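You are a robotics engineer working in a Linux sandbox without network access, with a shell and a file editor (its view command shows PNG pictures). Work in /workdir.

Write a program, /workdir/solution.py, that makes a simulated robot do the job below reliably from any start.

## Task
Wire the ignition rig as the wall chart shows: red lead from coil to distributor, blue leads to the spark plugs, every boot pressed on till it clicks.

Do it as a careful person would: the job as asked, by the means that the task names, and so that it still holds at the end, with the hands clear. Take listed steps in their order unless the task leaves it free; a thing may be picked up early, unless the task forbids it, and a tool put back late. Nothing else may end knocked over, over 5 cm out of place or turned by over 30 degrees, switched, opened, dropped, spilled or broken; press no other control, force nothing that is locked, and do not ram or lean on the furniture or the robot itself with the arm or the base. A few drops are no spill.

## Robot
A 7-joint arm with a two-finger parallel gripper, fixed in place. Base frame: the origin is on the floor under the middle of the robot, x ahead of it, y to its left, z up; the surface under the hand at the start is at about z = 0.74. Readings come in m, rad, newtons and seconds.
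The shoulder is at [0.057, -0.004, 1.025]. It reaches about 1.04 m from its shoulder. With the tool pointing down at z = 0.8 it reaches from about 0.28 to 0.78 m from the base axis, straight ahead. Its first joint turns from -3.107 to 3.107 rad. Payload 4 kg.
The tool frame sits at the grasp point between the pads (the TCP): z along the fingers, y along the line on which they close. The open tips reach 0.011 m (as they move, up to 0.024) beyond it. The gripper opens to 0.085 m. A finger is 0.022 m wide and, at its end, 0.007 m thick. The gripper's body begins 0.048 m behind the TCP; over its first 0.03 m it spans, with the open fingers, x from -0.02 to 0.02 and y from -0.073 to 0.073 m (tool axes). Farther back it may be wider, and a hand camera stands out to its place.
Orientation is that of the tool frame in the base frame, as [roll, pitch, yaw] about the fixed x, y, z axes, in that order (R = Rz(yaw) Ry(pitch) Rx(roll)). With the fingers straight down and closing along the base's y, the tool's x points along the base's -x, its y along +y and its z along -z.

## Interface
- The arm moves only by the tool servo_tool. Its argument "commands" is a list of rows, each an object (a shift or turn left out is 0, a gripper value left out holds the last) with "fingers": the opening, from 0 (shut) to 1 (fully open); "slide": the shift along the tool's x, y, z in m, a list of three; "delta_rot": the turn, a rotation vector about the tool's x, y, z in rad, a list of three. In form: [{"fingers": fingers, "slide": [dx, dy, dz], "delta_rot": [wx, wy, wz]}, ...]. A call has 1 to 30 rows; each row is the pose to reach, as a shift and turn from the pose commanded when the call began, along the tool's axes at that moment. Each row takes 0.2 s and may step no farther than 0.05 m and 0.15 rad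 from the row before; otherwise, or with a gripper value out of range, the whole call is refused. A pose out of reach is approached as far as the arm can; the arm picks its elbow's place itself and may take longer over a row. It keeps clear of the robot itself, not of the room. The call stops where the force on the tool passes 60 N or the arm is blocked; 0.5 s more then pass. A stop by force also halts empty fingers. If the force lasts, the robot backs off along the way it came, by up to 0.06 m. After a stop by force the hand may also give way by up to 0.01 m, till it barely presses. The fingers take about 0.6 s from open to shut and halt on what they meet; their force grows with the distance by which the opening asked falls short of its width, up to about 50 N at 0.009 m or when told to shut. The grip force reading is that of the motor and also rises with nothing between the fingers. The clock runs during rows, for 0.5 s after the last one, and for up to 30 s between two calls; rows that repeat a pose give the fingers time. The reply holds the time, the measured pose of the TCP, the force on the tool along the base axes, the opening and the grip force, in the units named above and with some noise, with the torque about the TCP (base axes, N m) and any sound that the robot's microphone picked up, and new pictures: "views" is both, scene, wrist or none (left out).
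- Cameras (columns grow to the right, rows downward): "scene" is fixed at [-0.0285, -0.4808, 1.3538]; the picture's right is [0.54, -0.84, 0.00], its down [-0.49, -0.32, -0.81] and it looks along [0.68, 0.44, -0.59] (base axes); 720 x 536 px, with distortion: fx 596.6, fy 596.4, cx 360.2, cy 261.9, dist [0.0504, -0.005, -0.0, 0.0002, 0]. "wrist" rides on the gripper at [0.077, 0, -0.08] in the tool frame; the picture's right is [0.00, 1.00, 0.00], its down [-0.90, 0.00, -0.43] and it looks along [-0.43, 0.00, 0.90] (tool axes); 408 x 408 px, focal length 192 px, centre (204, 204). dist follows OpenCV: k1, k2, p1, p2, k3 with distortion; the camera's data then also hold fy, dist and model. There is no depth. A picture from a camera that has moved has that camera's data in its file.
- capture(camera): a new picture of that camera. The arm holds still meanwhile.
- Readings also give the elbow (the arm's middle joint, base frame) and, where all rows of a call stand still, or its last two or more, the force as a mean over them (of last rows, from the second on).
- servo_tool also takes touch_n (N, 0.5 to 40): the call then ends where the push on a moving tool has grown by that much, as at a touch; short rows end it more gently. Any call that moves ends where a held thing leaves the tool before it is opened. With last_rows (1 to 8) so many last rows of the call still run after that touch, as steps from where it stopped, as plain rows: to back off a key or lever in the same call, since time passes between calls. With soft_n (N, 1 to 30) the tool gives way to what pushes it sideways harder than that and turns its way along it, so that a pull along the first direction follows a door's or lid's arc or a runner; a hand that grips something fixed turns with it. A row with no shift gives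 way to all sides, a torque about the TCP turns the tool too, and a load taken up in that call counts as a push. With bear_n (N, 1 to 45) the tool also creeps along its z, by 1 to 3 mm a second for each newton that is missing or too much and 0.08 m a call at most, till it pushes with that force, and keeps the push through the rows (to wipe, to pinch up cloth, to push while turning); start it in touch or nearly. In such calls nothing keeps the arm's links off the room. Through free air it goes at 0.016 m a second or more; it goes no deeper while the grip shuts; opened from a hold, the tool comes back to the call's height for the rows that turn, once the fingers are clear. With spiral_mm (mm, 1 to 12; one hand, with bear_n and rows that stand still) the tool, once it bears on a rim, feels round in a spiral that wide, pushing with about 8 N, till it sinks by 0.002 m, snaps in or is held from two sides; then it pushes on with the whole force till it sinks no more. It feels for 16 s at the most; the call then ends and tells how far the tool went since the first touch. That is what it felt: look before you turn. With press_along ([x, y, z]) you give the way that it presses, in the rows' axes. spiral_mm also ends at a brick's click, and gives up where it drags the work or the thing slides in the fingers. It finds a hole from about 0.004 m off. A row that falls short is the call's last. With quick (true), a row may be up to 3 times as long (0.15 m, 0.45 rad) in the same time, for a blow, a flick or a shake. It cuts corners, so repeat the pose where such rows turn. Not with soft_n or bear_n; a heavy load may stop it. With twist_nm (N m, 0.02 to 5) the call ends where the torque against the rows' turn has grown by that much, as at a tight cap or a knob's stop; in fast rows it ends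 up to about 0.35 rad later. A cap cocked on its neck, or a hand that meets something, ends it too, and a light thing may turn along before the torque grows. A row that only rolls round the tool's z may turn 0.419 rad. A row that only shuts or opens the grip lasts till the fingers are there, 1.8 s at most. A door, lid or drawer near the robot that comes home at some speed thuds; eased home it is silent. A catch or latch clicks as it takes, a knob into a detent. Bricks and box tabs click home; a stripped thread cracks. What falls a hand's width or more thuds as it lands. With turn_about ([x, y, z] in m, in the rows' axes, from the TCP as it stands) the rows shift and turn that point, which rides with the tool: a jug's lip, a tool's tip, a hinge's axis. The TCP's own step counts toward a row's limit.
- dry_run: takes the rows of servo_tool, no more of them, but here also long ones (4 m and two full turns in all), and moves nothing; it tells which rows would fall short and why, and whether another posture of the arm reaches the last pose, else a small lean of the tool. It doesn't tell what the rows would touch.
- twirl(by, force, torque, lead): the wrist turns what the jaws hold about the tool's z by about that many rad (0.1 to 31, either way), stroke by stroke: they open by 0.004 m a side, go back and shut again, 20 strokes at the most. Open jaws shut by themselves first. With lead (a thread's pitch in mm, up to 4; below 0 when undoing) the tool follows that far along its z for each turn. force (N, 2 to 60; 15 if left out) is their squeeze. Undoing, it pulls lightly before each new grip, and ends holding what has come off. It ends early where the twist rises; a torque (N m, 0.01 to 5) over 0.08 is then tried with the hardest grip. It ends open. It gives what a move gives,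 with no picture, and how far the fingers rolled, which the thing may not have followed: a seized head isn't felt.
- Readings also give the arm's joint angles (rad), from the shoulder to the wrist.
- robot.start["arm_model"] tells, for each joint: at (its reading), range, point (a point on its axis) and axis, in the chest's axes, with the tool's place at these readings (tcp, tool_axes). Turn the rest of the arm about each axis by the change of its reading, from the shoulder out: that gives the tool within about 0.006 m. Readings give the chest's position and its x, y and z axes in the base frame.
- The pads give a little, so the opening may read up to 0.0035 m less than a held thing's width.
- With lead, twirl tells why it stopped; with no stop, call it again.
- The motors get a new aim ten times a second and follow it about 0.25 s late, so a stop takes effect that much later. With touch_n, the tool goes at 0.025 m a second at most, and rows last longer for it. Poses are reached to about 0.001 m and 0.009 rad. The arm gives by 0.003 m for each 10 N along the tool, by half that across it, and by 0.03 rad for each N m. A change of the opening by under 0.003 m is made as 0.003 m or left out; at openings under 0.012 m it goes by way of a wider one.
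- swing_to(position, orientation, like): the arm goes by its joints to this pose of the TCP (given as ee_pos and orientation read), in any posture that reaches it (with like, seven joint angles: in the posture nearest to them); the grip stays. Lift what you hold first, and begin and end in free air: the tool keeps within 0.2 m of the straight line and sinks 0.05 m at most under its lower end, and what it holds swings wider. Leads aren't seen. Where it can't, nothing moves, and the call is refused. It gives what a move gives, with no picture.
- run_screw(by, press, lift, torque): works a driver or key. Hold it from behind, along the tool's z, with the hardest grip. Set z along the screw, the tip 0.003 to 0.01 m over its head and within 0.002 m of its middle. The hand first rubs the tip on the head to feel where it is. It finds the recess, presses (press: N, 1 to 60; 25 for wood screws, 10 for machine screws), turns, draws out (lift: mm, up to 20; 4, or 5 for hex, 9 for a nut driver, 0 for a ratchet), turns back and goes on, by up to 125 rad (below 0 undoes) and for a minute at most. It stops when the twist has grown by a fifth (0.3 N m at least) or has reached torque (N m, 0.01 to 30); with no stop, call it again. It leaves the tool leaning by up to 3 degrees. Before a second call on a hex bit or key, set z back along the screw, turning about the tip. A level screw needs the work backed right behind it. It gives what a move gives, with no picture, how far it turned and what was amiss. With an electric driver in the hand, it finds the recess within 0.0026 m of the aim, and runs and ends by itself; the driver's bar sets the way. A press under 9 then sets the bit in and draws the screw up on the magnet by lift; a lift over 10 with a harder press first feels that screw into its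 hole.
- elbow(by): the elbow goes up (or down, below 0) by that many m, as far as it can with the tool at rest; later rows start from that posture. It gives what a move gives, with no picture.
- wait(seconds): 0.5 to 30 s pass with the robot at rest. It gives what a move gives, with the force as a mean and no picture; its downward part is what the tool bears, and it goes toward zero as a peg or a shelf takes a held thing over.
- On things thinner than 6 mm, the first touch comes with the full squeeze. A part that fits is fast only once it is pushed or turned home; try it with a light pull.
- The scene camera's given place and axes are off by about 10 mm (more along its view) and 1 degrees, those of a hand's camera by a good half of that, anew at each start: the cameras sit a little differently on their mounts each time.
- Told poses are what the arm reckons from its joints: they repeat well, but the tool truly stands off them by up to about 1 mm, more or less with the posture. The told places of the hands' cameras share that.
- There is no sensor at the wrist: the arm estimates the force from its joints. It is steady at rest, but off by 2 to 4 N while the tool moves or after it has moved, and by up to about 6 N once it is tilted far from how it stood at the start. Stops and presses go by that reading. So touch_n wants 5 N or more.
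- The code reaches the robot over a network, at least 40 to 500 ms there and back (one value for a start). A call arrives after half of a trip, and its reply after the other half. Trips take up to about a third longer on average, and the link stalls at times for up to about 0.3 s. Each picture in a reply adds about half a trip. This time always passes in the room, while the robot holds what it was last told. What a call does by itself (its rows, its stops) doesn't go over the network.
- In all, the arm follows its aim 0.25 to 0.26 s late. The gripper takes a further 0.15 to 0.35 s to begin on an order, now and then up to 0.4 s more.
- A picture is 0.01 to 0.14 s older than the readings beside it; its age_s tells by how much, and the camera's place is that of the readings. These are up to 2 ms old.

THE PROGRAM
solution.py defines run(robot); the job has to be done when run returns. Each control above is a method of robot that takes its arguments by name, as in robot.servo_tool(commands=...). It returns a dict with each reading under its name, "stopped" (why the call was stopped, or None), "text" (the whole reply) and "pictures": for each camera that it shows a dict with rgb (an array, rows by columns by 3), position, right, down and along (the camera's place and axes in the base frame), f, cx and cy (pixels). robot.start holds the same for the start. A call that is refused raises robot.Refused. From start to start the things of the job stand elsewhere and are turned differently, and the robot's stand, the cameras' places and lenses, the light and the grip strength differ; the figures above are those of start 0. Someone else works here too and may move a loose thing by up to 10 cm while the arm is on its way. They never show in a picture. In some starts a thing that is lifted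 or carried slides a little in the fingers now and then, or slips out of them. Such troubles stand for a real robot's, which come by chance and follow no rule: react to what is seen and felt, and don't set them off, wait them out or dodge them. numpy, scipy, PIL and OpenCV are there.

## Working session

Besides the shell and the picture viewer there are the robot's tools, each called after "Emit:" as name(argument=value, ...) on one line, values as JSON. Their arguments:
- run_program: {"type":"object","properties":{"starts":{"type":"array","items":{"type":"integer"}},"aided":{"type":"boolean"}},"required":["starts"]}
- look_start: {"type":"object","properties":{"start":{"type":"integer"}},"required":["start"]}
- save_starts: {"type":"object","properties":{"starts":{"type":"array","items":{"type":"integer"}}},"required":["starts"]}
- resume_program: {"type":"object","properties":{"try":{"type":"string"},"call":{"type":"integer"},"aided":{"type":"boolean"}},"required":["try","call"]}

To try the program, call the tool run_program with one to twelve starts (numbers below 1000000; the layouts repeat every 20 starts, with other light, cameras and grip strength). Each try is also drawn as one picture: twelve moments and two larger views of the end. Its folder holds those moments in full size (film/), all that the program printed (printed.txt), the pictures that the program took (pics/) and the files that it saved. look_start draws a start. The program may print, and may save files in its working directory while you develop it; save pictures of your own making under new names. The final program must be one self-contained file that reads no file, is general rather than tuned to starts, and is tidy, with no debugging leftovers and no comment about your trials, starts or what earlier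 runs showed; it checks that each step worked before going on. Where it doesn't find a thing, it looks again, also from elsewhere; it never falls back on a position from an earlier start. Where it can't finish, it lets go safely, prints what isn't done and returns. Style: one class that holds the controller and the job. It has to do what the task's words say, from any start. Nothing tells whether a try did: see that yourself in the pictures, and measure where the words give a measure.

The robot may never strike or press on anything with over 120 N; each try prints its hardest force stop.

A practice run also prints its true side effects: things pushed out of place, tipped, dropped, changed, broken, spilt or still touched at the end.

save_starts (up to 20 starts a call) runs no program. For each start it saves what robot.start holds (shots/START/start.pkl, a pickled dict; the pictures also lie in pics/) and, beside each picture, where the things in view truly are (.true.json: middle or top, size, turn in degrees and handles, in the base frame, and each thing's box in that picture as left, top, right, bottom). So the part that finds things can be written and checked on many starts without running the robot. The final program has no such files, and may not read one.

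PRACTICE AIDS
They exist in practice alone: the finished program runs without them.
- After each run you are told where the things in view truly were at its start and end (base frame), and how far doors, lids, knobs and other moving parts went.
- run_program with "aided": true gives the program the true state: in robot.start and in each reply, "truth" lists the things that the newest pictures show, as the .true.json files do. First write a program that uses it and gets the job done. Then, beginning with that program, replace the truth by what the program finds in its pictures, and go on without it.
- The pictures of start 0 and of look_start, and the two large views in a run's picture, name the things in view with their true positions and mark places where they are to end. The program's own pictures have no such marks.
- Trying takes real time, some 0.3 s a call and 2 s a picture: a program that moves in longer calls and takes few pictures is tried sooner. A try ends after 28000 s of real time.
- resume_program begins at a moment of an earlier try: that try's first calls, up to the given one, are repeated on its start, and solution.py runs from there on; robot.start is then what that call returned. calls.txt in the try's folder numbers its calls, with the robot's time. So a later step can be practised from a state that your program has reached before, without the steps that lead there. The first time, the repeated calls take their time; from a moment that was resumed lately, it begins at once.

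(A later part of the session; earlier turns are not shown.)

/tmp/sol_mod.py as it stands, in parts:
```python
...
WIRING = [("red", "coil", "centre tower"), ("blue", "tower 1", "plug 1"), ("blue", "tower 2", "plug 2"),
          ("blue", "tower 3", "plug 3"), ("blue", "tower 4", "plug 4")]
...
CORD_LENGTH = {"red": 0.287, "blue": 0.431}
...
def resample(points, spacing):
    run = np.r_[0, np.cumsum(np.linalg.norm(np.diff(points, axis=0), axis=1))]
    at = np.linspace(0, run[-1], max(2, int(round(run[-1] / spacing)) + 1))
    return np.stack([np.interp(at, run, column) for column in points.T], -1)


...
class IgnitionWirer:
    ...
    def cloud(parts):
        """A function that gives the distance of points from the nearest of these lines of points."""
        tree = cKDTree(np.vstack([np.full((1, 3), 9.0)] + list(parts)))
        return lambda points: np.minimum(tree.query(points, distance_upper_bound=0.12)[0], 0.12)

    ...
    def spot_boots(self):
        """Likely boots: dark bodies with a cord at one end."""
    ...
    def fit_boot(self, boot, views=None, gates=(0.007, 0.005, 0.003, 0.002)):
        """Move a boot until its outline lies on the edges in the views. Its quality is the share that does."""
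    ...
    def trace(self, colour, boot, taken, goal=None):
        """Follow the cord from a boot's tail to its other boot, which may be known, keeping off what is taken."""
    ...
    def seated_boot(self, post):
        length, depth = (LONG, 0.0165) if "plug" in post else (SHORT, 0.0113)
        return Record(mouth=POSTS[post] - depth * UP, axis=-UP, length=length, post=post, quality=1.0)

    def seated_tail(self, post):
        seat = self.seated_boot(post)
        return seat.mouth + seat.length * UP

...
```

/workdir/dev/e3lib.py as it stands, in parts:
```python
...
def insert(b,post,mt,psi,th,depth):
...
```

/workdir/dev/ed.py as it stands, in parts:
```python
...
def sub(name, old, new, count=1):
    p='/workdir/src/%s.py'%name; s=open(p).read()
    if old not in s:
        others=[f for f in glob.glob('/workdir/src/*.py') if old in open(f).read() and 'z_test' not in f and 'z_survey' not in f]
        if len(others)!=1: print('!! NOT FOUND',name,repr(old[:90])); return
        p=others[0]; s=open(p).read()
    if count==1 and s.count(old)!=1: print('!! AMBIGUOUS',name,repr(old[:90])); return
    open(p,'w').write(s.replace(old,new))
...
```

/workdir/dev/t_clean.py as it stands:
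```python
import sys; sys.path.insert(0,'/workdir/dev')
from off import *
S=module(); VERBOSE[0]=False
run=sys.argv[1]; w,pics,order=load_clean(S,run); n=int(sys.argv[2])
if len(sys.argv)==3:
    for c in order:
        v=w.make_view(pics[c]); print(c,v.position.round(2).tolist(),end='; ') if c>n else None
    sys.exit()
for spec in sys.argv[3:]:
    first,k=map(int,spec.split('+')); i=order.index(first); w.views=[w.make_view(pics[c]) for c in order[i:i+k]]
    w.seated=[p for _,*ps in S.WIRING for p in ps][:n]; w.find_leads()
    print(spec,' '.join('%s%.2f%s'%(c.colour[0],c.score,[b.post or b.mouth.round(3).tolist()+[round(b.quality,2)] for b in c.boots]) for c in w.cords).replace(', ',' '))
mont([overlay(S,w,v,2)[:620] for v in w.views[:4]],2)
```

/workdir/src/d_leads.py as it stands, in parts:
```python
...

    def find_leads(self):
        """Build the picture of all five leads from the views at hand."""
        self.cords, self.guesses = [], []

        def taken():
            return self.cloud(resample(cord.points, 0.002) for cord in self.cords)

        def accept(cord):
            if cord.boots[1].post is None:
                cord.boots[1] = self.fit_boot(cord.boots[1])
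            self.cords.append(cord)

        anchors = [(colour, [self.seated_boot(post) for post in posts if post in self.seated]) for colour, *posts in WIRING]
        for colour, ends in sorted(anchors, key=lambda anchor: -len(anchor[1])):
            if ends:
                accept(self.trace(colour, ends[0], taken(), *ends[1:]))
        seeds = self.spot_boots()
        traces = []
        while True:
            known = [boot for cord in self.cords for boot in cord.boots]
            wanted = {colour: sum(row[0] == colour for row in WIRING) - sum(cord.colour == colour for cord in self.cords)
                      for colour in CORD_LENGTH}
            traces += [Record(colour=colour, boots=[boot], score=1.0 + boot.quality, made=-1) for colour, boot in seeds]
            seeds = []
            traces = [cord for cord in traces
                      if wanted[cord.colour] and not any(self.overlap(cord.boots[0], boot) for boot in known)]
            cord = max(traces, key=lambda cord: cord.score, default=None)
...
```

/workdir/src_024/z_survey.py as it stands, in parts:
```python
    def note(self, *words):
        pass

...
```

```bash
cd /workdir && cat src/e_handle.py && cat src/f_room.py
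```

```text
    # ------------------------------------------------------------------ planning grips

    def rate_poses(self, position, axes, away, gap, obstacles, backs=(0.0, 0.3, 0.6, 1.0)):
        """The risk of having the hand at these poses with this opening and of drawing it back; inf if it cannot be."""
        position, axes, away = position.reshape(-1, 3), axes.reshape(-1, 3, 3), away.reshape(-1, 3)
        strain = np.maximum(self.posture(position, axes).strain, self.posture(position + STAND_OFF * away, axes).strain)
        risk = np.where(strain < 0, 3 * np.clip(strain + 0.25, 0, None), np.inf)
        worst = np.zeros(len(risk))
        for back in backs:
            left = np.flatnonzero(np.isfinite(risk + worst))
            if len(left):
                drawn_back = position[left] + back * STAND_OFF * away[left]
                hard, soft = self.clearances(drawn_back, axes[left], hand_spheres(gap), obstacles)
                pads, body = hard[:, :PADS].min(1), hard[:, PADS:].min(1)
                found = 80 * np.clip(0.015 - body, 0, None) + 50 * np.clip(0.018 - soft[:, PADS:].min(1), 0, None)
                found += 450 * np.clip(0.003 - soft[:, :PADS].min(1), 0, None)
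                worst[left] = np.maximum(worst[left], np.where((pads > 0.0012) & (body > 0.004), found, np.inf))
        return risk + worst

    def tries_at(self, boot):
        return sum(np.linalg.norm(place - boot.mouth) < 0.012 for place in self.tried)

    def rate_grips(self, boot, rolls=np.radians(np.arange(0, 360, 10)), openings=OPENINGS, lead=None):
        """For each side of a boot and each hold: the risk of taking it so, the opening, and the boot's frames.

        The closing fingers may push the given lead aside. Where the hand has been before, other grips get their turn.
        """
        ways = holds(boot.length)
        frames = frame(boot.axis, UP + [1e-3, 0, 0]) @ turn(rolls[:, None] * UP)
        position, axes = held_pose(ways, boot.mouth, frames[:, None])
        away = unit(frames[:, None, :, 0] - axes[..., 2])
        closed = self.rate_poses(position, axes, away, GRIP_GAP, self.obstacles(boot, lead), backs=(0.0,))
        obstacles = self.obstacles(boot)
        risks = [self.rate_poses(position + lag(gap) * axes[..., 2], axes, away, gap, obstacles) for gap, _ in openings]
        risks = (np.maximum(closed, risks) + np.array(openings)[:, 1:]).reshape(len(openings), len(frames), -1)
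        return Record(risk=risks.min(0) + ways.cost + self.tries_at(boot) * self.random.uniform(1.0, 3.0, risks.shape[1:]),
                      gap=np.array(openings)[risks.argmin(0), 0], frames=frames, roll=self.posture(position, axes).roll)

    def far_end(self, cord, boot, post):
        """Where the tail of a lead's other boot will be once this one is on the post."""
        other = other_boot(cord, boot)
        tail = other.mouth - other.length * other.axis
        if other.post:
            return tail
        return np.r_[(POSTS[post] + 0.63 * CORD_LENGTH[cord.colour] * unit((tail - POSTS[post]) * [1, 1, 0]))[:2], 0.775]

    def own_arch(self, cord, boot, post, swing=0.0):
        """The shape that a lead's cord will have with this boot on the post, swung about the post by this angle."""
        start = self.seated_tail(post)
        end = start + turn(swing * UP) @ (self.far_end(cord, boot, post) - start)
        return arch(start, UP, end, UP, CORD_LENGTH[cord.colour])

    def rate_pressings(self, cord, boot, post):
        """For each side of the post and each hold: the risk of pressing the boot on from there."""
        frames = frame(-UP, heading(np.radians(np.arange(0, 360, 10))))
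        position, axes = held_pose(holds(boot.length), self.seated_boot(post).mouth, frames[:, None])
        away = unit(frames[:, None, :, 0] - axes[..., 2])
        seated, loose, cords = self.obstacles(cord=cord)
        own = self.cloud([resample(self.own_arch(cord, boot, post), 0.004)])
        obstacles = (seated, loose, lambda points: np.minimum(cords(points), own(points) + 0.004))
        risk = np.maximum(self.rate_poses(position, axes, away, GRIP_GAP, obstacles, backs=(0.0,)),
                          self.rate_poses(position, axes, away, RELEASE_GAP, obstacles)).reshape(len(frames), -1)
        return Record(risk=risk, frames=frames, roll=self.posture(position, axes).roll)

    def plan_pressing(self, cord, boot, post):
        """The best way to take a boot to a post: its risk, the grip, and the sides of the post in order of merit."""
        grips, pressings = self.rate_grips(boot), self.rate_pressings(cord, boot, post)
        other = other_boot(cord, boot)
        before = azimuth(other.mouth - boot.mouth)
        swing = wrap(azimuth(self.far_end(cord, boot, post) - POSTS[post]) - before)
        twists = to_state(np.tile(boot.mouth, (len(grips.frames), 1)), grips.frames)[:, 5]
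        sides = azimuth(pressings.frames[..., 0])
        spin = swing + (sides - before - swing) % (2 * np.pi) - ((twists - before) % (2 * np.pi))[:, None]
        risk = grips.risk[:, None] + pressings.risk + ((0.2 if other.post else 0.04) * (spin - 1.7 * swing) ** 2)[..., None]
        orbit = wrap(azimuth(POSTS[post] - self.shoulder) - azimuth(boot.mouth - self.shoulder))
        risk[abs(pressings.roll - grips.roll[:, None] - spin[..., None] + orbit) > 2.6] = np.inf
        roll, _, hold = np.unravel_index(risk.argmin(), risk.shape)
        order = np.argsort(risk[roll, :, hold])
        order = order[risk[roll, order, hold] < risk.min() + 2]
        plan = self.make_grip(boot, grips, roll, hold, risk.min())
        plan.spins, plan.cord, plan.end = spin[roll, order], cord, boot
        plan.excess = plan.risk - min(pressings.risk.min(), 9.0) - 0.7
        self.note("plan", post, boot.mouth, boot.axis, "risk", round(plan.risk, 2), "grip", round(grips.risk[roll, hold], 2), "slant", np.degrees(np.arccos(plan.axes[2, 2])).round(), "side", np.sign(plan.axes[2, 0] + plan.axes[0, 0]), "depth", plan.depth, "gap", plan.gap, "e0", np.degrees(twists[roll]).round(), "e1", np.degrees(sides[order[:1]]).round(), "spin", np.degrees(plan.spins[:1]).round(), "swing", np.degrees(swing).round())
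        return plan

    @staticmethod
    def make_grip(boot, grips, roll, hold, risk):
        ways = holds(boot.length)
        return Record(risk=risk, boot=boot, side=grips.frames[roll][:, 0], gap=grips.gap[roll, hold],
                      width=GRIP_GAP if boot.length else PINCH_GAP, overhang=0.0, way=1,
                      roll=grips.roll[roll, hold], offset=ways.offset[hold], axes=ways.axes[hold], depth=ways.depth[hold])

    # ------------------------------------------------------------------ handling a boot

    def boot_pose(self, grip):
        """The pose of the boot in the hand."""
        axes = self.aim[1] @ grip.axes.T
        return self.aim[0] - axes @ grip.offset, axes

    def forget(self, cord, guesses):
        """Put guesses in the place of a lead that is being moved."""
        self.cords = [other for other in self.cords if other is not cord]
        self.boots = [other for other in self.boots if not any(other is own for own in cord.boots)]
        self.guesses = guesses

    def check_grip(self):
        if abs(self.reply["finger_gap"] - self.grip.width) > 0.0028:
            raise Trouble("the lead is not between the fingers")

    def inspect(self, boot):
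        """Place a boot exactly by pictures from close by."""
        first = len(self.views)
        self.look(self.boot_core(boot)[[0, -1]], 2, ranges=(0.13, 0.22), margin=0.025)
        boot.views = self.views[first:]
        self.refit(boot, 0.012)

    def refit(self, boot, slack):
        """Fit a boot anew with its close views, once the latest has shown that it is still there."""
        fitted = self.fit_boot(boot, boot.views)
        there = self.evidence(self.boot_core(fitted), "dark", 0.005, self.views[-1:]).mean()
        moved = np.linalg.norm(self.boot_core(fitted).mean(0) - self.boot_core(boot).mean(0))
        self.note("refit", round(fitted.quality, 2), "there", round(there, 2), "moved", round(moved * 1000, 1), "turned", np.degrees(np.arccos(min(1, fitted.axis @ boot.axis))).round(1), "doubt", round(fitted.doubt * 1000, 2))
        if there < -0.1 or moved > slack:
            raise Trouble("the boot is not where it was")
        vars(boot).update(vars(self.fit_boot(fitted, gates=(0.003, 0.002, 0.0015))))

    def take(self, grip):
        """Close the fingers on a boot or a cord, after a last look from just before it."""
        boot = grip.boot

        def pose(back, gap=grip.gap):
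            position, axes = held_pose(grip, boot.mouth, frame(boot.axis, grip.side))
            return position + lag(gap) * axes[:, 2] + back * unit(frame(boot.axis, grip.side)[:, 0] - axes[:, 2]), axes

        self.tried.append(boot.mouth)
        self.unwind()
        try:
            self.travel(*pose(STAND_OFF), gap=grip.gap, rest=2)
        except Trouble:
            self.go_to_rest()
            self.travel(*pose(STAND_OFF), gap=grip.gap, rest=2)
        self.take_view()
        if boot.length and not boot.post:
            boot.views = boot.views + self.views[-1:]
            self.refit(boot, 0.005)
        if not boot.length and self.evidence(boot.piece, grip.cord.colour, 0.007, self.views[-1:]).mean() < -0.4:
            raise Trouble("the cord is not where it was")
        grip.back = (pose(STAND_OFF)[0] - pose(0.0)[0]) @ pose(0.0)[1]
        grip.route, self.grip = None, grip
        if not self.follow([to_state(*pose(back)) for back in (0.6 * STAND_OFF, 0.008)], speed=0.012):
            raise Trouble("the hand was stopped before the lead")
        self.follow(to_state(*pose(0.0 if boot.length else -0.001)), speed=0.004, touch_n=8)
        short = (self.position - pose(0.0)[0]) @ frame(boot.axis, grip.side)[:, 0]
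        self.note("at boot", ((self.position - pose(0.0)[0]) * 1000).round(1), self.force.round(1), self.joints.round(1))
        if short > max(grip.depth - 0.0025, 0.0025):
            raise Trouble("something is under the fingers")
        for gap in np.arange(grip.gap - 0.01, 0.03, -0.01) if lag(grip.gap) else ():
            self.follow(to_state(*pose(-0.001, gap)), gap=gap, rest=2)
        self.set_gap(0.0)
        grip.offset = (self.aim[0] - boot.mouth) @ frame(boot.axis, grip.side)
        self.note("closed", self.reply["finger_gap"], self.reply["gripper_force"], self.force.round(1))
        self.check_grip()

    def carry(self, grip, goals, lift=0.035):
        """Lift what is held and take it to the first of these states that can be reached."""
        cord, other = grip.cord, other_boot(grip.cord, grip.end)
        start = to_state(*self.boot_pose(grip)) + [0, -0.02 * (grip.boot.mouth[1] > self.wall - 0.07), lift, 0, 0, 0]
        stub = np.arange(0.009 - grip.overhang, grip.boot.length + 0.05, 0.009)
        radii = np.where(stub + grip.overhang < grip.end.length, BOOT_RADIUS, CORD_RADIUS)
        load = (-grip.way * stub[:, None] * UP - grip.offset) @ grip.axes
        spheres = np.vstack([hand_spheres(GRIP_GAP), np.c_[load, radii]])

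        def beyond_ends(values, allowed):
            return np.clip(values - np.maximum(values[:, [0, -1]].max(1, keepdims=True), allowed), 0, None).max(1)

        def strain(states):
            """The risk of winding the cord round the hand, of tugging at a seated boot, or of lifting a loose one."""
            mouths, axes = from_state(states)
            towards = (other.mouth - mouths) * [1, 1, 0]
            winding = 10 * beyond_ends(dot(unit(towards), axes[..., 0]), 0.4)
            if not other.post:
                return winding + 12 * beyond_ends(mouths[..., 2], 0.91)
            span = mouths - grip.way * (grip.boot.length + 0.04) * axes[..., 2] - (other.mouth + (other.length + 0.04) * UP)
            free = CORD_LENGTH[cord.colour] - max(grip.overhang - grip.end.length, 0) - 0.11
            return (winding + 300 * beyond_ends(np.linalg.norm(span, axis=-1), free)
                    + 60 * beyond_ends(-np.linalg.norm(towards, axis=-1), -0.11))

        for goal in goals:
            route = self.plan_route(start, goal[None], spheres, self.obstacles(cord=cord), grip, strain)
            if route is not None:
                grip.route = np.vstack([to_state(*self.aim), route])
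                arrived = self.follow(grip.route, speed=0.025, rest=1, touch_n=min(6 + 6 * self.tries_at(grip.boot), 30))
                self.raise_elbow()
                self.take_stock()
                self.check_grip()
                if not arrived:
                    raise Trouble("the lead caught on its way")
                return
        raise Trouble("no way to carry the lead")

    def put_back(self):
        """Take a lead that is still in the fingers back the way it came."""
        grip = self.grip
        if grip is not None and grip.route is not None and self.reply["finger_gap"] > 0.5 * grip.width:
            reached = self.progress(grip.route)
            if reached == 0 or self.follow(grip.route[reached:0:-1], speed=0.025, touch_n=20):
                self.follow(grip.route[0] + [0, 0, 0.002, 0, 0, 0], speed=0.004, touch_n=8)
            self.guesses = [grip.cord.points]

    def press_on(self, grip, post):
        """Feel for the post below the held boot, and push the boot on, twisting it a little, until it clicks."""
        seat, axes = self.seated_boot(post).mouth, self.boot_pose(grip)[1]
        twists = turn(np.radians([4, 4, -4, -4, 0, 0, 0])[:, None] * UP) @ axes
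        for width in (5, 10):
            self.follow(to_state(*held_pose(grip, POSTS[post] + 0.003 * UP, axes)), speed=0.008, rest=1)
            self.check_grip()
            self.take_view()
            self.clicked = False
            self.servo([{}] * 4, bear_n=15, spiral_mm=width, press_along=(-UP @ self.aim[1]).tolist())
            self.take_stock()
            mouth = self.boot_pose(grip)[0]
            self.note("felt", post, ((mouth - seat) * 1000).round(1), self.reply.get("the tool went since the first touch"), np.degrees(turn_vector(self.boot_pose(grip)[1] @ axes.T)).round(1), str(self.reply["stopped"])[17:50])
            entered = "sank" in str(self.reply["stopped"]) or mouth[2] < seat[2] + 0.007
            entered = entered and self.follow(to_state(*held_pose(grip, mouth, axes)), speed=0.015)
            for push in np.arange(0.006, 0.04, 0.003) if entered else ():
                if self.clicked or not self.run_rows(*held_pose(grip, mouth - push * UP, twists)):
                    break
                if self.force[2] > 44 or (self.position - axes @ grip.offset)[2] < seat[2] - 0.007:
                    break
            self.note("pressed", post, self.clicked, ((self.position - axes @ grip.offset - seat) * 1000).round(1), self.force.round(1), self.reply["finger_gap"])
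            self.follow(to_state(self.position, self.aim[1]), speed=0.01)
            if self.clicked:
                return True
            self.check_grip()
            self.shift((POSTS[post][2] + 0.008 - self.boot_pose(grip)[0][2]) * UP, speed=0.008, rest=1)
            self.take_stock()
        return False

    def let_go(self):
        """Open the fingers and draw the hand back."""
        grip, self.grip = self.grip, None
        if grip is not None:
            self.set_gap(max(RELEASE_GAP, self.gap))
            self.take_stock()
            self.shift(self.aim[1] @ grip.back, speed=0.015, rest=1)
            self.take_stock()

    def connect(self, grip, post):
        """Take a boot and press it onto its post."""
        cord = grip.cord
        self.snap("take " + post)
        self.take(grip)
        twist = to_state(*self.boot_pose(grip))[5]
        self.carry(grip, [np.r_[POSTS[post] + 0.022 * UP, 0, 0, twist + spin] for spin in grip.spins[:8:2]])
        swing = 0.15 if any(end.post for end in cord.boots) else 0.6 if cord.colour == "blue" else 2.4
        self.forget(cord, [self.own_arch(cord, grip.boot, post, angle) for angle in np.linspace(-swing, swing, 9)])
        if not self.press_on(grip, post):
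            raise Trouble("the boot did not click")
        self.seated.append(post)
        self.detours = 0
        self.check_due |= len(self.seated) == len(POSTS)
        self.let_go()

    def press_home(self, post):
        """Take a boot that has come loose on its post where it stands, and press it on again."""
        boot = self.seated_boot(post)
        boot.mouth = boot.mouth + DETENT * UP
        grips = self.rate_grips(boot)
        self.note("press home", post, grips.risk.min())
        if not np.isfinite(grips.risk.min()):
            raise Trouble("a boot cannot be taken")
        grip = self.make_grip(boot, grips, *np.unravel_index(grips.risk.argmin(), grips.risk.shape), grips.risk.min())
        self.take(grip)
        self.seated.remove(post)
        self.raised.remove(post)
        if not self.press_on(grip, post):
            raise Trouble("the boot did not click")
        self.seated.append(post)
        self.let_go()

    # ------------------------------------------------------------------ making room

    def unfinished(self):
        return [cord for cord in self.cords if not cord.boots[1].post]

    @staticmethod
    def ends_to_take(cord):
        """The boots of an unfinished lead that can be the next to go on."""
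        return cord.boots[1:] if cord.boots[0].post else [boot for boot in cord.boots if boot.length == SHORT]

    @staticmethod
    def course(cord, boot, spacing=0.01):
        """A whole lead as a line of points that begins at this boot's mouth."""
        line = resample(np.vstack([cord.boots[0].mouth, cord.points, cord.boots[1].mouth]), spacing)
        return line if boot is cord.boots[0] else line[::-1]

    def lies_over(self, cord, other):
        """Whether a lead lies on top of another."""
        upper, lower = (self.course(lead, lead.boots[0], 0.002) for lead in (cord, other))
        gaps = upper[:, None] - lower
        heights = gaps[np.linalg.norm(gaps[..., :2], axis=-1) < 0.005][:, 2]
        heights = heights[abs(heights) < 0.03]
        return len(heights) > 0 and heights.mean() > 0.001

    def tangle(self, cord, boot, move=None):
        """How much other leads crowd a boot, and how much they weigh on its lead; after each of the moves, if given."""
        def line_of(lead, end):
            if move is None or lead is not move.cord:
                return self.course(lead, end)
            return move.lines if end is move.boot else move.lines[:, ::-1]

        line, crowding, weight = line_of(cord, boot), 0.0, 0.0
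        for other in self.unfinished():
            if other is not cord:
                theirs = line_of(other, other.boots[0])
                gaps = np.hypot(*(line[..., :, None, i] - theirs[..., None, :, i] for i in (0, 1)))
                one_moves = move and (move.cord is cord or move.cord is other)
                on_top = other is move.cord if one_moves else self.lies_over(other, cord)
                near = gaps[..., :int(100 * boot.length) + 1, :].min((-1, -2))
                crowding = crowding + (150 if on_top else 100) * np.clip(0.03 - near, 0, None) + (gaps.min(-1) < 0.03).mean(-1)
                to_end, along = np.arange(gaps.shape[-2])[::-1, None], np.arange(gaps.shape[-1])
                overhang = np.minimum(to_end, np.minimum(along, along[::-1])).clip(2, 12) / 12
                weight = weight + 4 * on_top * ((gaps < 0.008) * overhang).max((-1, -2))
        return Record(crowding=crowding, weight=weight, line=line)

    def hindrance(self, cord, boot, move=None):
        """A quick estimate of how hard it is to take a lead by this boot; after each of the moves, if given."""
        tangle = self.tangle(cord, boot, move)
        mouth, inner, far = (tangle.line[..., i, :] * [1, 1, 0] for i in (0, 3, -1))
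        wrist = mouth + 0.17 * unit(inner - mouth) - self.shoulder * [1, 1, 0]
        return (tangle.crowding + tangle.weight + 60 * np.clip(0.03 - off_board(mouth), 0, 0.03)
                + 2000 * np.clip(mouth[..., 1] - self.wall + 0.1, 0, 0.055) ** 2
                + 30 * np.clip(np.linalg.norm(wrist, axis=-1) - 0.7, 0, 0.25)
                + 15 * np.clip(0.14 - far[..., 1], 0, None) * (not cord.boots[0].post) + 12 * hangs(tangle.line[..., 0, :]))

    def hardship(self, plans, move=None):
        """How hard the easiest of these plans is, and in part the later work; after each of the moves, if given."""
        now = reduce(np.minimum, [self.hindrance(plan.cord, plan.end, move)
                                  + plan.unexplained * (not move or move.cord is not plan.cord) for plan in plans])
        return now + 0.2 * sum(reduce(np.minimum, [self.hindrance(cord, boot, move) for boot in self.ends_to_take(cord)])
                               for cord in self.unfinished())

    def swing_cost(self, anchor, mouth, places):
        """The risk of swinging a lead about its post from this mouth to each place, past the cords of the seated boots."""
        before = azimuth(mouth - POSTS[anchor])
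        swings = wrap(azimuth(places - POSTS[anchor]) - before)
        angles = wrap(np.array([azimuth(POSTS[post] - POSTS[anchor]) for post in self.seated if post != anchor]) - before)
        passed = (np.sign(angles) * swings[:, None] > abs(angles) - 0.05).sum(1)
        return 0.5 * abs(swings) + 3 * np.sqrt(passed)

    def moves(self, cord, boot):
        """The lines that a lead can be drawn into by this boot, and the cost of each. A loose lead trails like a rod."""
        line, anchor = self.course(cord, boot), other_boot(cord, boot).post
        places = grid(np.arange(BENCH_END - 0.03, -0.4, -0.04), np.arange(self.front + 0.06, self.wall - 0.07, 0.025),
                      [BENCH_TOP + 0.015])
        pull, length = (places - line[0]) * [1, 1, 0], 0.01 * (len(line) - 1)
        distance = np.linalg.norm(pull, axis=1)
        if anchor:
            ends = np.tile(np.r_[line[-1, :2], places[0, 2]], (len(places), 1))
            span = (np.linalg.norm(places - ends, axis=1) - boot.length) / CORD_LENGTH[cord.colour]
            possible = (span > 0.45) & (span < 0.7)
            cost = 2 + 100 * (span - 0.6) ** 2 + 4 * np.linalg.norm(places - POSTS[PARTNER[anchor]], axis=1)
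            cost += 15 * np.clip(self.front + 0.12 - places[:, 1], 0, None) + self.swing_cost(anchor, line[0], places)
        else:
            angle = wrap(azimuth(line[0] - line[-1]) - azimuth(pull))
            shares = np.array([[0.25], [0.5], [0.75], [1.0]])
            trail = heading(azimuth(pull) + 2 * np.arctan(np.tan(angle / 2) * np.exp(-shares * distance / length)))
            track = places - (1 - shares[..., None]) * pull - length * trail
            ends, possible, cost = track[-1], abs(angle) < 1.9, 1.5 * (off_board(track) < 0.01).any(0)
        lines = np.linspace(places, ends, len(line), axis=1)
        over_board = (off_board(lines[:, :8 if anchor else None]) < 0.015).any(1)
        cost = cost + 0.5 * distance + (0.5 if anchor and hangs(line[0]) else 3) * over_board
        on_bench = (ends[:, 1] > self.front + 0.03) & (abs(ends[:, 0]) < BENCH_END)
        possible &= (distance > 0.04) & (off_board(places) > (0.02 if anchor else 0.025)) & on_bench
        return Record(cord=cord, boot=boot, lines=lines[possible], cost=cost[possible])

    def grips_at(self, cord, boot, overhang):
        """The best ways to take a lead by this boot, or by its cord at this distance from the boot's mouth.

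        A cord that rises to a seated boot could hook over the camera, which therefore has to face away from it.
        """
        if overhang:
            line, index = self.course(cord, boot, 0.004), int(overhang / 0.004)
            point, axis = line[index], unit(line[index - 3] - line[index + 3])
            piece = line[index - 3:index + 4]
            if point[2] < BENCH_TOP + CORD_RADIUS + 0.003:
                if point[1] < self.front:
                    return []
                point, axis = np.r_[point[:2], BENCH_TOP + CORD_RADIUS], unit(axis * [1, 1, 0])
            rated = []
            for (skew, gap), side, way in product(SKEWS, (1, -1), (1, -1)):
                if skew or side > 0:
                    skewed = turn(side * skew * frame(axis, UP)[:, 0]) @ (way * axis)
                    spot = Record(mouth=point, axis=skewed, length=0.0, piece=piece, way=way)
                    rolls = np.zeros(1) if skew else np.radians(np.arange(0, 360, 20))
                    rated.append((spot, self.rate_grips(spot, rolls, [(gap, skew)], cord)))
        else:
            rated = [(boot, self.rate_grips(boot))]
        for spot, grips in rated if other_boot(cord, boot).post else ():
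            grips.risk[:, holds(spot.length).axes[:, 2, 0] * (spot.way if overhang else 1) < 0] = np.inf
        found = [(spot, grips, roll, hold, grips.risk[roll, hold]) for spot, grips in rated
                 for hold, roll in enumerate(grips.risk.argmin(0)) if np.isfinite(grips.risk[roll, hold])]
        chosen = [self.make_grip(*row) for row in sorted(found, key=lambda row: row[-1])[:14]]
        for grip in chosen:
            grip.cord, grip.end, grip.overhang, grip.way = cord, boot, overhang, grip.boot.way if overhang else 1
        return chosen

    def plan_move(self, plans):
        """The grip and the place for the move of a lead that helps one of these plans most, and by how much it does."""
        for plan in plans:
            plan.unexplained = max(min(plan.excess, 7.0) + plan.weight - self.hindrance(plan.cord, plan.end), 0.0)
        before, options = self.hardship(plans), []
        for cord in self.unfinished():
            for boot in cord.boots:
                move = self.moves(cord, boot) if not boot.post else None
                if move and len(move.lines):
                    cost = move.cost + self.hardship(plans, move) - before + 0.5 * self.tangle(cord, boot).weight
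                    best = np.argsort(cost)[:40]
                    pinches = [0.015, 0.04, 0.07, 0.1, 0.14] + [0.17, 0.2] * bool(hangs(boot.mouth))
                    extras = {0.0: 2 * max(0.25 - boot.quality, 0.0)}
                    extras.update({overhang: 0.5 + 4 * overhang for overhang in boot.length + np.array(pinches)})
                    options += [(cost[best] + extra, move.lines[best], cord, boot, overhang)
                                for overhang, extra in extras.items()]
        best = Record(gain=-np.inf)
        for cost, lines, cord, boot, overhang in sorted(options, key=lambda option: option[0][0]):
            if -cost[0] - 0.25 < best.gain:
                break
            ways = unit(lines[:, 0] - lines[:, -1])
            droop = max(overhang - 0.13, 0.0) if other_boot(cord, boot).post else 0.0
            places, obstacles = lines[:, 0] - (overhang - 0.7 * droop) * ways + 1.1 * droop * UP, self.obstacles(cord=cord)
            for grip in self.grips_at(cord, boot, overhang):
                frames = frame(ways * grip.way, UP)
                position, axes = held_pose(grip, places, frames)
                risk = self.rate_poses(position, axes, unit(UP - axes[..., 2]), RELEASE_GAP, obstacles)
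                risk[abs(self.posture(position, axes).roll - grip.roll) > 2.6] = np.inf
                gain = -(cost + 0.5 * (grip.risk + risk) + 0.1 * grip.risk ** 2)
                if gain.max() > best.gain:
                    i = gain.argmax()
                    best = Record(gain=gain[i], grip=grip, place=places[i], frame=frames[i], line=lines[i], way=ways[i])
        g = getattr(best, "grip", None); g and self.note("move?", "gain", round(best.gain, 2), "before", round(before, 2), g.cord.colour, g.end.mouth, "overhang", g.overhang, "risk", round(g.risk, 2), "gap", g.gap, "slant", np.degrees(np.arccos(g.axes[2, 2])).round(), "depth", g.depth, "to", best.line[0, :2], best.line[-1, :2])
        return best

    def relocate(self, move):
        """Take a lead, draw it to its new place and lay it down."""
        grip = move.grip
        self.detours += 1
        self.note("relocate")
        if not grip.overhang:
            self.inspect(grip.boot)
        self.snap("move")
        self.take(grip)
        goal = to_state(move.place + 0.06 * UP - 0.015 * move.way, move.frame)
        twist = to_state(*self.boot_pose(grip))[5]
        goal[5] = twist + wrap(goal[5] - twist)
        self.carry(grip, [goal], lift=0.06)
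        self.follow(to_state(*held_pose(grip, move.place, move.frame)), speed=0.01)
        other, tail = other_boot(grip.cord, grip.end), move.line[int(100 * grip.end.length)]
        rising = arch(other.mouth + other.length * UP, UP, tail, -move.way, CORD_LENGTH[grip.cord.colour])
        self.forget(grip.cord, [move.line, rising] if other.post else [move.line])
        self.let_go()
```

```bash
cd /workdir && time python dev/t_clean.py 030_start130 9 474+6 493+6 513+6 534+6 560+6 579+6 627+6 655+6 673+6 700+6 609+6; ls tries 2>/dev/null | tail -30; ls
```

```text
474+6 r0.52['coil' 'centre tower'] b0.53['tower 1' 'plug 1'] b0.50['tower 2' 'plug 2'] b0.53['tower 3' 'plug 3'] b0.38['tower 4' [0.13 -0.017 0.779 -0.26]]
493+6 r0.51['coil' 'centre tower'] b0.04['tower 1' 'plug 1'] b0.59['tower 2' 'plug 2'] b0.44['tower 3' 'plug 3'] b0.42['tower 4' [0.035 -0.037 0.784 -0.44]]
513+6 r0.50['coil' 'centre tower'] b0.58['tower 1' 'plug 1'] b0.43['tower 2' 'plug 2'] b0.48['tower 3' 'plug 3'] b0.51['tower 4' [0.086 -0.021 0.775 -0.18]]
534+6 r0.51['coil' 'centre tower'] b0.57['tower 1' 'plug 1'] b0.58['tower 2' 'plug 2'] b0.60['tower 3' 'plug 3'] b0.47['tower 4' [0.207 0.012 0.782 -0.17]]
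560+6 r0.51['coil' 'centre tower'] b0.60['tower 1' 'plug 1'] b0.64['tower 2' 'plug 2'] b0.62['tower 3' 'plug 3'] b0.48['tower 4' [0.154 0.018 0.766 -0.51]]
579+6 r0.40['coil' 'centre tower'] b0.57['tower 1' 'plug 1'] b0.59['tower 2' 'plug 2'] b0.61['tower 3' 'plug 3'] b0.46['tower 4' [0.137 -0.001 0.765 -0.07]]
627+6 r0.53['coil' 'centre tower'] b0.61['tower 1' 'plug 1'] b0.60['tower 2' 'plug 2'] b0.58['tower 3' 'plug 3'] b0.46['tower 4' [0.15 0.012 0.766 -0.04]]
655+6 r0.44['coil' 'centre tower'] b0.63['tower 1' 'plug 1'] b0.57['tower 2' 'plug 2'] b0.62['tower 3' 'plug 3'] b0.49['tower 4' [0.201 0.013 0.777 -0.18]]
673+6 r0.43['coil' 'centre tower'] b0.55['tower 1' 'plug 1'] b0.51['tower 2' 'plug 2'] b0.58['tower 3' 'plug 3'] b0.45['tower 4' [0.049 -0.024 0.751 -0.19]]
700+6 r0.53['coil' 'centre tower'] b0.58['tower 1' 'plug 1'] b0.53['tower 2' 'plug 2'] b0.60['tower 3' 'plug 3'] b0.56['tower 4' [0.091 0.049 0.757 0.65]]
609+6 r0.49['coil' 'centre tower'] b0.39['tower 1' 'plug 1'] b0.52['tower 2' 'plug 2'] b0.53['tower 3' 'plug 3'] b0.48['tower 4' [0.055 0.003 0.814 0.17]]
__pycache__
build.sh
dev
final.sh
pics
runs
shots
solution.py
src
src_013
src_017
src_018
src_024
start0
real	0m28.900s
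user	0m31.328s
sys	0m0.563s
```

```bash
cd /workdir && cp -r src src_030 && cat dev/ed.py && cat dev/off.py && cat dev/t_find.py && cat final.sh build.sh && ls runs | tail -60
```

```text
import glob
def sub(name, old, new, count=1):
    p='/workdir/src/%s.py'%name; s=open(p).read()
    if old not in s:
        others=[f for f in glob.glob('/workdir/src/*.py') if old in open(f).read() and 'z_test' not in f and 'z_survey' not in f]
        if len(others)!=1: print('!! NOT FOUND',name,repr(old[:90])); return
        p=others[0]; s=open(p).read()
    if count==1 and s.count(old)!=1: print('!! AMBIGUOUS',name,repr(old[:90])); return
    open(p,'w').write(s.replace(old,new))
def method(name, meth, new):
    """replace a whole method (or top-level function) by new text"""
    import re
    p='/workdir/src/%s.py'%name; s=open(p).read()
    m=re.search(r'(    @staticmethod\n)?^( *)def %s\('%meth, s, re.M); assert m,(name,meth)
    ind=m.group(2); start=m.start(); i=s.index('\n',m.end())
    e=re.compile(r'\n\n+(?= {0,%d}\S)'%len(ind)).search(s,i)
    end=e.start() if e else len(s.rstrip('\n'))
    open(p,'w').write(s[:start]+new.strip('\n')+s[end:])
# offline helpers: rebuild the controller's state from a run's log
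import numpy as _n; _n.set_printoptions(legacy="1.25")
import sys,pickle,glob,json,numpy as np,cv2,importlib,types,time
np.set_printoptions(suppress=True,precision=4,linewidth=200)
def module(job='z_job'):
    src=''.join(open(f).read() for f in sorted(glob.glob('/workdir/src/[a-y]_*.py'))+['/workdir/src/%s.py'%job])
    open('/tmp/sol_mod.py','w').write(src); sys.path.insert(0,'/tmp'); sys.dont_write_bytecode=True
    import sol_mod; sol_mod.IgnitionWirer.note=lambda s,*w: print('   note:',*w) if VERBOSE[0] else None; sol_mod.IgnitionWirer.snap=lambda s,t:None
    return sol_mod
VERBOSE=[True]
def load(S,run,snap=-1,views=None):
    L=pickle.load(open('/workdir/runs/%s/log.pkl'%run,'rb')); sn=L['snaps'][snap]
    r=types.SimpleNamespace(start=L['start'],Refused=RuntimeError); w=S.IgnitionWirer(r)
    w.reply=sn['reply']; w.mount=sn['mount']; w.set_frame(sn['place']); w.front,w.wall=sn['front'],sn['wall']; w.seated=sn['seated']; w.gap=sn['gap']
    w.cords,w.boots=sn['model']
    for k,v in sn.get('more',{}).items(): setattr(w,k,v)
    fs=sorted(glob.glob('/workdir/runs/%s/pics/*.png'%run),key=lambda f:(int(f.split('/')[-1].split('_')[0]),f))[-len(L['pics']):]
    pics={p['call']:p for c,p in L['pics'] if c=='wrist'}
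    for f,(c,p) in zip(fs,L['pics']):
        p['file']=f
        if c=='wrist' and p['call'] in (views or sn['views']): p['rgb']=cv2.imread(f)[...,::-1].copy()
    w.views=[w.make_view(pics[c]) for c in (views or sn['views']) if c in pics]
    return w,L,pics
def truth(w,layout):
    out={}
    for c in ('scene','wrist'):
        for f in glob.glob('/workdir/shots/%d/pics/*%s*.true.json'%(layout,c)):
            for t in json.load(open(f))['things']: out[json.dumps(t['centre'])+t['name']]=t
    return list(out.values())
def overlay(S,w,v,sc=2,crop=None,extra=()):
    im=cv2.resize(v.picture['rgb'],None,fx=sc,fy=sc,interpolation=cv2.INTER_CUBIC).copy()
    cols=[(255,255,0),(0,255,0),(0,255,255),(255,0,255),(255,255,255),(255,128,0)]
    P=lambda X:np.int32(np.round((S.project(v,X)[0]*sc+(sc-1)/2)*16))
    def boot(b,c):
        ring=S.RING@S.frame(b.axis,[0.3,0.5,0.8]).T
        X=np.vstack([b.mouth-s*b.axis+r*ring for s,r in ((0,0.0095),(b.length-0.006,0.0095),(b.length,0.0055))])
        if S.project(v,X)[1].min()>0.02: cv2.polylines(im,[cv2.convexHull(P(X))],True,c,1,cv2.LINE_AA,4)
    for b in list(w.boots)+list(extra): boot(b,(255,0,0))
    for k,c in enumerate(w.cords):
        ok=S.project(v,c.points)[1]>0.02
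        cv2.polylines(im,[P(c.points[ok])],False,cols[k%6],1,cv2.LINE_AA,4)
        for b in c.boots: boot(b,cols[k%6])
    cv2.putText(im,str(v.picture.get('call')),(3,14),0,0.5,(255,255,0),1)
    return im if crop is None else im[crop[1]*sc:crop[3]*sc,crop[0]*sc:crop[2]*sc]
def mont(ims,cols,out='/tmp/m.png'):
    h=max(i.shape[0] for i in ims); wd=max(i.shape[1] for i in ims); M=np.zeros((h*((len(ims)+cols-1)//cols),wd*cols,3),np.uint8)
    for k,i in enumerate(ims): M[k//cols*h:k//cols*h+i.shape[0],k%cols*wd:k%cols*wd+i.shape[1]]=i
    cv2.imwrite(out,M[...,::-1])

def snap_at(run,call):
    L=pickle.load(open('/workdir/runs/%s/log.pkl'%run,'rb'))
    return min(range(len(L['snaps'])),key=lambda i:abs(L['snaps'][i]['call']-call))

def load_clean(S,run):
    """a run of the clean build: pictures by number, rig fitted anew"""
    n=int(run.split('start')[1]); start=pickle.load(open('/workdir/shots/%d/start.pkl'%(n%20),'rb'))
    def pic(f):
        p={k:(np.array(v) if isinstance(v,list) else v) for k,v in json.load(open(f)).items()}
        p['rgb']=cv2.imread(f.replace('.json','.png'))[...,::-1].copy(); p['call']=int(f.split('/')[-1].split('_')[0]); return p
    fs=sorted(glob.glob('/workdir/runs/%s/pics/*_wrist.json'%run),key=lambda f:int(f.split('/')[-1].split('_')[0]))
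    pics={p['call']:p for p in map(pic,fs)}; order=list(pics)[1:]
    w=S.IgnitionWirer(types.SimpleNamespace(start=start,Refused=RuntimeError))
    place,_=max((w.spot_rig([p]) for p in (pics[0],pic('/workdir/runs/%s/pics/000_scene.json'%run))),key=lambda f:f[1])
    w.set_frame(place); w.views=[w.make_view(pics[c]) for c in order[:5]]
    w.set_frame(w.spot_rig([v.picture for v in w.views],near=place)[0])
    if not (w.fit_rig()[:,0]>0.2).any():
        w.views+=[w.make_view(pics[c]) for c in order[5:9]]; w.fit_rig()
    w.measure_light(); k=len(w.views); w.views=[w.make_view(pics[c]) for c in order[k:k+6]]; w.measure_bench()
    return w,pics,order
import sys,re; sys.path.insert(0,'/workdir/dev')
from off import *
S=module(); VERBOSE[0]=False
for a in sys.argv[1:]:
    run,calls=a.split(':')
    for call in map(int,calls.split(',')):
        w,L,_=load(S,run,snap_at(run,call)); w.seated=list(w.seated)
        d=lambda:' '.join('%s%.2f%s'%(c.colour[0],c.score,[b.post or b.mouth.round(2).tolist() for b in c.boots]) for c in w.cords if not c.boots[1].post or c.score<0.3).replace(', ',' ')
        print(run,call,len(w.views),'was',d()); w.find_leads(); print('      now',d())
mont([overlay(S,w,v,1) for v in w.views[:6]],3)
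#!/bin/bash
# the job without the development hooks
cd /workdir
cat src/[a-y]_*.py src/z_job.py | grep -v 'self\.note(\|self\.snap(\|self\.predicted' > ${1:-solution.py}
python3 -m py_compile ${1:-solution.py} && wc -l ${1:-solution.py}
#!/bin/bash
cd /workdir
cat src/[a-y]_*.py src/${1:-z_job}.py src/debug.py > solution.py
python3 -m py_compile solution.py && wc -l solution.py
016_start29
016_start30
016_start31
016_start32
017_start34
017_start36
017_start37
017_start39
017_start44
017_start45
017_start47
017_start51
018_start40
018_start41
018_start42
018_start46
018_start49
018_start53
018_start55
018_start58
019_start41
020_start41
021_start42
022_start44
023_start61
023_start62
023_start63
023_start64
023_start67
023_start71
023_start72
023_start78
024_start100
024_start103
024_start105
024_start108
024_start112
024_start114
024_start117
024_start119
025_start101
025_start102
025_start104
025_start106
025_start107
025_start109
025_start110
025_start111
026_start110
027_start110
028_start110
029_start110
030_start113
030_start115
030_start116
030_start118
030_start121
030_start122
030_start130
030_start131
```

```bash
cd /workdir && cat > /tmp/e1.py <<'EOF'
import sys; sys.path.insert(0,'/workdir/dev')
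from ed import *
sub('d_leads','''    def find_leads(self):
        """Build the picture of all five leads from the views at hand."""
        self.cords, self.guesses = [], []

        def taken():
            return self.cloud(resample(cord.points, 0.002) for cord in self.cords)

        def accept(cord):
            if cord.boots[1].post is None:
                cord.boots[1] = self.fit_boot(cord.boots[1])
            self.cords.append(cord)

        anchors = [(colour, [self.seated_boot(post) for post in posts if post in self.seated]) for colour, *posts in WIRING]
        for colour, ends in sorted(anchors, key=lambda anchor: -len(anchor[1])):
            if ends:
                accept(self.trace(colour, ends[0], taken(), *ends[1:]))
        seeds = self.spot_boots()
        traces = []
''','''    def trace_back(self, cord, seeds, taken):
        """The best of a half-wired lead's trace from its post and of the traces from loose boots back to that post."""
        seat, far = cord.boots
        options = [cord]
        for colour, boot in seeds:
            fits = colour == cord.colour and boot.length == far.length
            if fits and np.linalg.norm(boot.mouth - seat.mouth) < CORD_LENGTH[colour] + boot.length:
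                back = self.trace(colour, boot, taken, seat)
                options.append(Record(colour=colour, points=back.points[::-1], boots=[seat, boot], score=back.score))
        self.note("back", [(round(c.score, 2), c.boots[1].mouth.round(3).tolist(), round(c.boots[1].quality, 2), round(1000 * np.linalg.norm(c.points[0] - self.seated_tail(seat.post)))) for c in options])
        return max(options, key=lambda option: option.score + 0.3 * option.boots[1].quality)

    def find_leads(self):
        """Build the picture of all five leads from the views at hand."""
        self.cords, self.guesses = [], []
        seeds, traces = self.spot_boots(), []

        def taken():
            return self.cloud(resample(cord.points, 0.002) for cord in self.cords)

        def accept(cord):
            if cord.boots[1].post is None:
                cord.boots[1] = self.fit_boot(cord.boots[1])
                if cord.boots[0].post and cord.boots[1].quality < 0.25:
                    cord = self.trace_back(cord, seeds, taken())
            self.cords.append(cord)

        anchors = [(colour, [self.seated_boot(post) for post in posts if post in self.seated]) for colour, *posts in WIRING]
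        for colour, ends in sorted(anchors, key=lambda anchor: -len(anchor[1])):
            if ends:
                accept(self.trace(colour, ends[0], taken(), *ends[1:]))
''')
EOF
python /tmp/e1.py && sed 's/VERBOSE\[0\]=False/VERBOSE[0]=True/' dev/t_clean.py > /tmp/t_cv.py && time python /tmp/t_cv.py 030_start130 9 474+6 493+6 513+6 534+6 560+6 579+6 627+6 655+6 673+6 700+6 609+6 | grep -v 'note: leads' | cut -c1-400
```

```text
   note: fit 36 38 0.1486756997714881 [-0.0081  0.0014 -0.0007 -0.0052  0.0006 -0.0028  0.4829 -0.0824  0.0005  3.9274] [5 2 2 1 3 5 5 5 5 3]
   note: bench -0.14999999999999986 0.3340000000000006 -0.20163718009083584 0.21483785039987016
   note: back [(0.38, [0.13, -0.017, 0.779], -0.26, 0), (0.25, [0.091, 0.05, 0.759], 0.66, 37), (0.41, [0.091, 0.05, 0.759], 0.65, 12), (0.05, [-0.095, -0.029, 0.853], 0.32, 27), (0.03, [0.093, 0.051, 0.766], 0.4, 150)]
474+6 r0.52['coil' 'centre tower'] b0.53['tower 1' 'plug 1'] b0.50['tower 2' 'plug 2'] b0.53['tower 3' 'plug 3'] b0.41['tower 4' [0.091 0.05 0.759 0.65]]
   note: back [(0.42, [0.035, -0.037, 0.784], -0.44, 0), (0.33, [0.091, 0.049, 0.758], 0.72, 42), (0.24, [0.103, 0.0, 0.806], 0.63, 14), (0.29, [0.158, 0.0, 0.807], 0.62, 33), (-2.06, [0.157, -0.001, 0.845], 0.38, 101)]
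493+6 r0.51['coil' 'centre tower'] b0.04['tower 1' 'plug 1'] b0.59['tower 2' 'plug 2'] b0.44['tower 3' 'plug 3'] b0.33['tower 4' [0.091 0.049 0.758 0.72]]
   note: back [(0.51, [0.086, -0.021, 0.775], -0.18, 0), (0.49, [0.091, 0.049, 0.758], 0.85, 7), (0.45, [0.091, 0.049, 0.758], 0.85, 14), (0.36, [0.048, 0.0, 0.807], 0.49, 39)]
513+6 r0.50['coil' 'centre tower'] b0.58['tower 1' 'plug 1'] b0.43['tower 2' 'plug 2'] b0.48['tower 3' 'plug 3'] b0.49['tower 4' [0.091 0.049 0.758 0.85]]
   note: back [(0.47, [0.207, 0.012, 0.782], -0.17, 0), (0.33, [0.091, 0.05, 0.757], 0.83, 53), (0.21, [0.091, 0.05, 0.757], 0.84, 93), (-0.17, [0.048, -0.0, 0.807], 0.55, 125), (0.2, [0.091, 0.05, 0.757], 0.83, 93), (0.41, [0.158, 0.0, 0.806], 0.41, 25)]
534+6 r0.51['coil' 'centre tower'] b0.57['tower 1' 'plug 1'] b0.58['tower 2' 'plug 2'] b0.60['tower 3' 'plug 3'] b0.33['tower 4' [0.091 0.05 0.757 0.83]]
   note: back [(0.48, [0.154, 0.018, 0.766], -0.51, 0), (0.52, [0.09, 0.051, 0.765], 0.56, 13), (0.54, [0.091, 0.05, 0.759], 0.63, 6), (-0.09, [0.093, -0.003, 0.854], 0.3, 8), (0.53, [0.091, 0.049, 0.758], 0.58, 7), (0.44, [0.102, 0.0, 0.807], 0.34, 12), (0.44, [0.048, 0.0, 0.807], 0.41, 18)]
560+6 r0.51['coil' 'centre tower'] b0.60['tower 1' 'plug 1'] b0.64['tower 2' 'plug 2'] b0.62['tower 3' 'plug 3'] b0.54['tower 4' [0.091 0.05 0.759 0.63]]
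   note: back [(0.46, [0.137, -0.001, 0.765], -0.07, 0), (0.49, [0.091, 0.05, 0.758], 0.69, 7), (0.48, [0.091, 0.05, 0.759], 0.71, 16), (0.45, [0.091, 0.05, 0.758], 0.68, 11)]
579+6 r0.40['coil' 'centre tower'] b0.57['tower 1' 'plug 1'] b0.59['tower 2' 'plug 2'] b0.61['tower 3' 'plug 3'] b0.49['tower 4' [0.091 0.05 0.758 0.69]]
   note: back [(0.46, [0.15, 0.012, 0.766], -0.04, 0), (0.52, [0.091, 0.049, 0.757], 0.73, 6), (0.44, [0.103, 0.0, 0.806], 0.38, 3)]
627+6 r0.53['coil' 'centre tower'] b0.61['tower 1' 'plug 1'] b0.60['tower 2' 'plug 2'] b0.58['tower 3' 'plug 3'] b0.52['tower 4' [0.091 0.049 0.757 0.73]]
   note: back [(0.49, [0.201, 0.013, 0.777], -0.18, 0), (0.53, [0.091, 0.049, 0.763], 0.62, 7), (0.47, [0.091, 0.049, 0.76], 0.62, 11)]
655+6 r0.44['coil' 'centre tower'] b0.63['tower 1' 'plug 1'] b0.57['tower 2' 'plug 2'] b0.62['tower 3' 'plug 3'] b0.53['tower 4' [0.091 0.049 0.763 0.62]]
   note: back [(0.45, [0.049, -0.024, 0.751], -0.19, 0), (0.51, [0.091, 0.049, 0.757], 0.76, 11), (0.26, [0.103, -0.0, 0.807], 0.48, 36), (0.32, [0.158, 0.0, 0.806], 0.51, 32), (0.34, [0.159, 0.001, 0.806], 0.37, 5), (0.5, [0.092, 0.053, 0.781], 0.34, 10), (0.53, [0.091, 0.049, 0.759], 0.77, 5), (0.53, [0.091, 0.049, 0.759], 0.77, 3)]
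673+6 r0.43['coil' 'centre tower'] b0.55['tower 1' 'plug 1'] b0.51['tower 2' 'plug 2'] b0.58['tower 3' 'plug 3'] b0.53['tower 4' [0.091 0.049 0.759 0.77]]
700+6 r0.53['coil' 'centre tower'] b0.58['tower 1' 'plug 1'] b0.53['tower 2' 'plug 2'] b0.60['tower 3' 'plug 3'] b0.56['tower 4' [0.091 0.049 0.757 0.65]]
   note: back [(0.48, [0.055, 0.003, 0.814], 0.17, 0), (0.52, [0.091, 0.049, 0.758], 0.69, 4), (0.39, [0.091, 0.055, 0.767], 0.42, 35), (0.5, [0.09, 0.049, 0.755], 0.51, 18), (0.26, [0.103, 0.0, 0.807], 0.54, 39), (0.5, [0.048, 0.0, 0.807], 0.57, 5)]
609+6 r0.49['coil' 'centre tower'] b0.39['tower 1' 'plug 1'] b0.52['tower 2' 'plug 2'] b0.53['tower 3' 'plug 3'] b0.52['tower 4' [0.091 0.049 0.758 0.69]]
real	0m39.738s
user	0m44.344s
sys	0m0.316s
```

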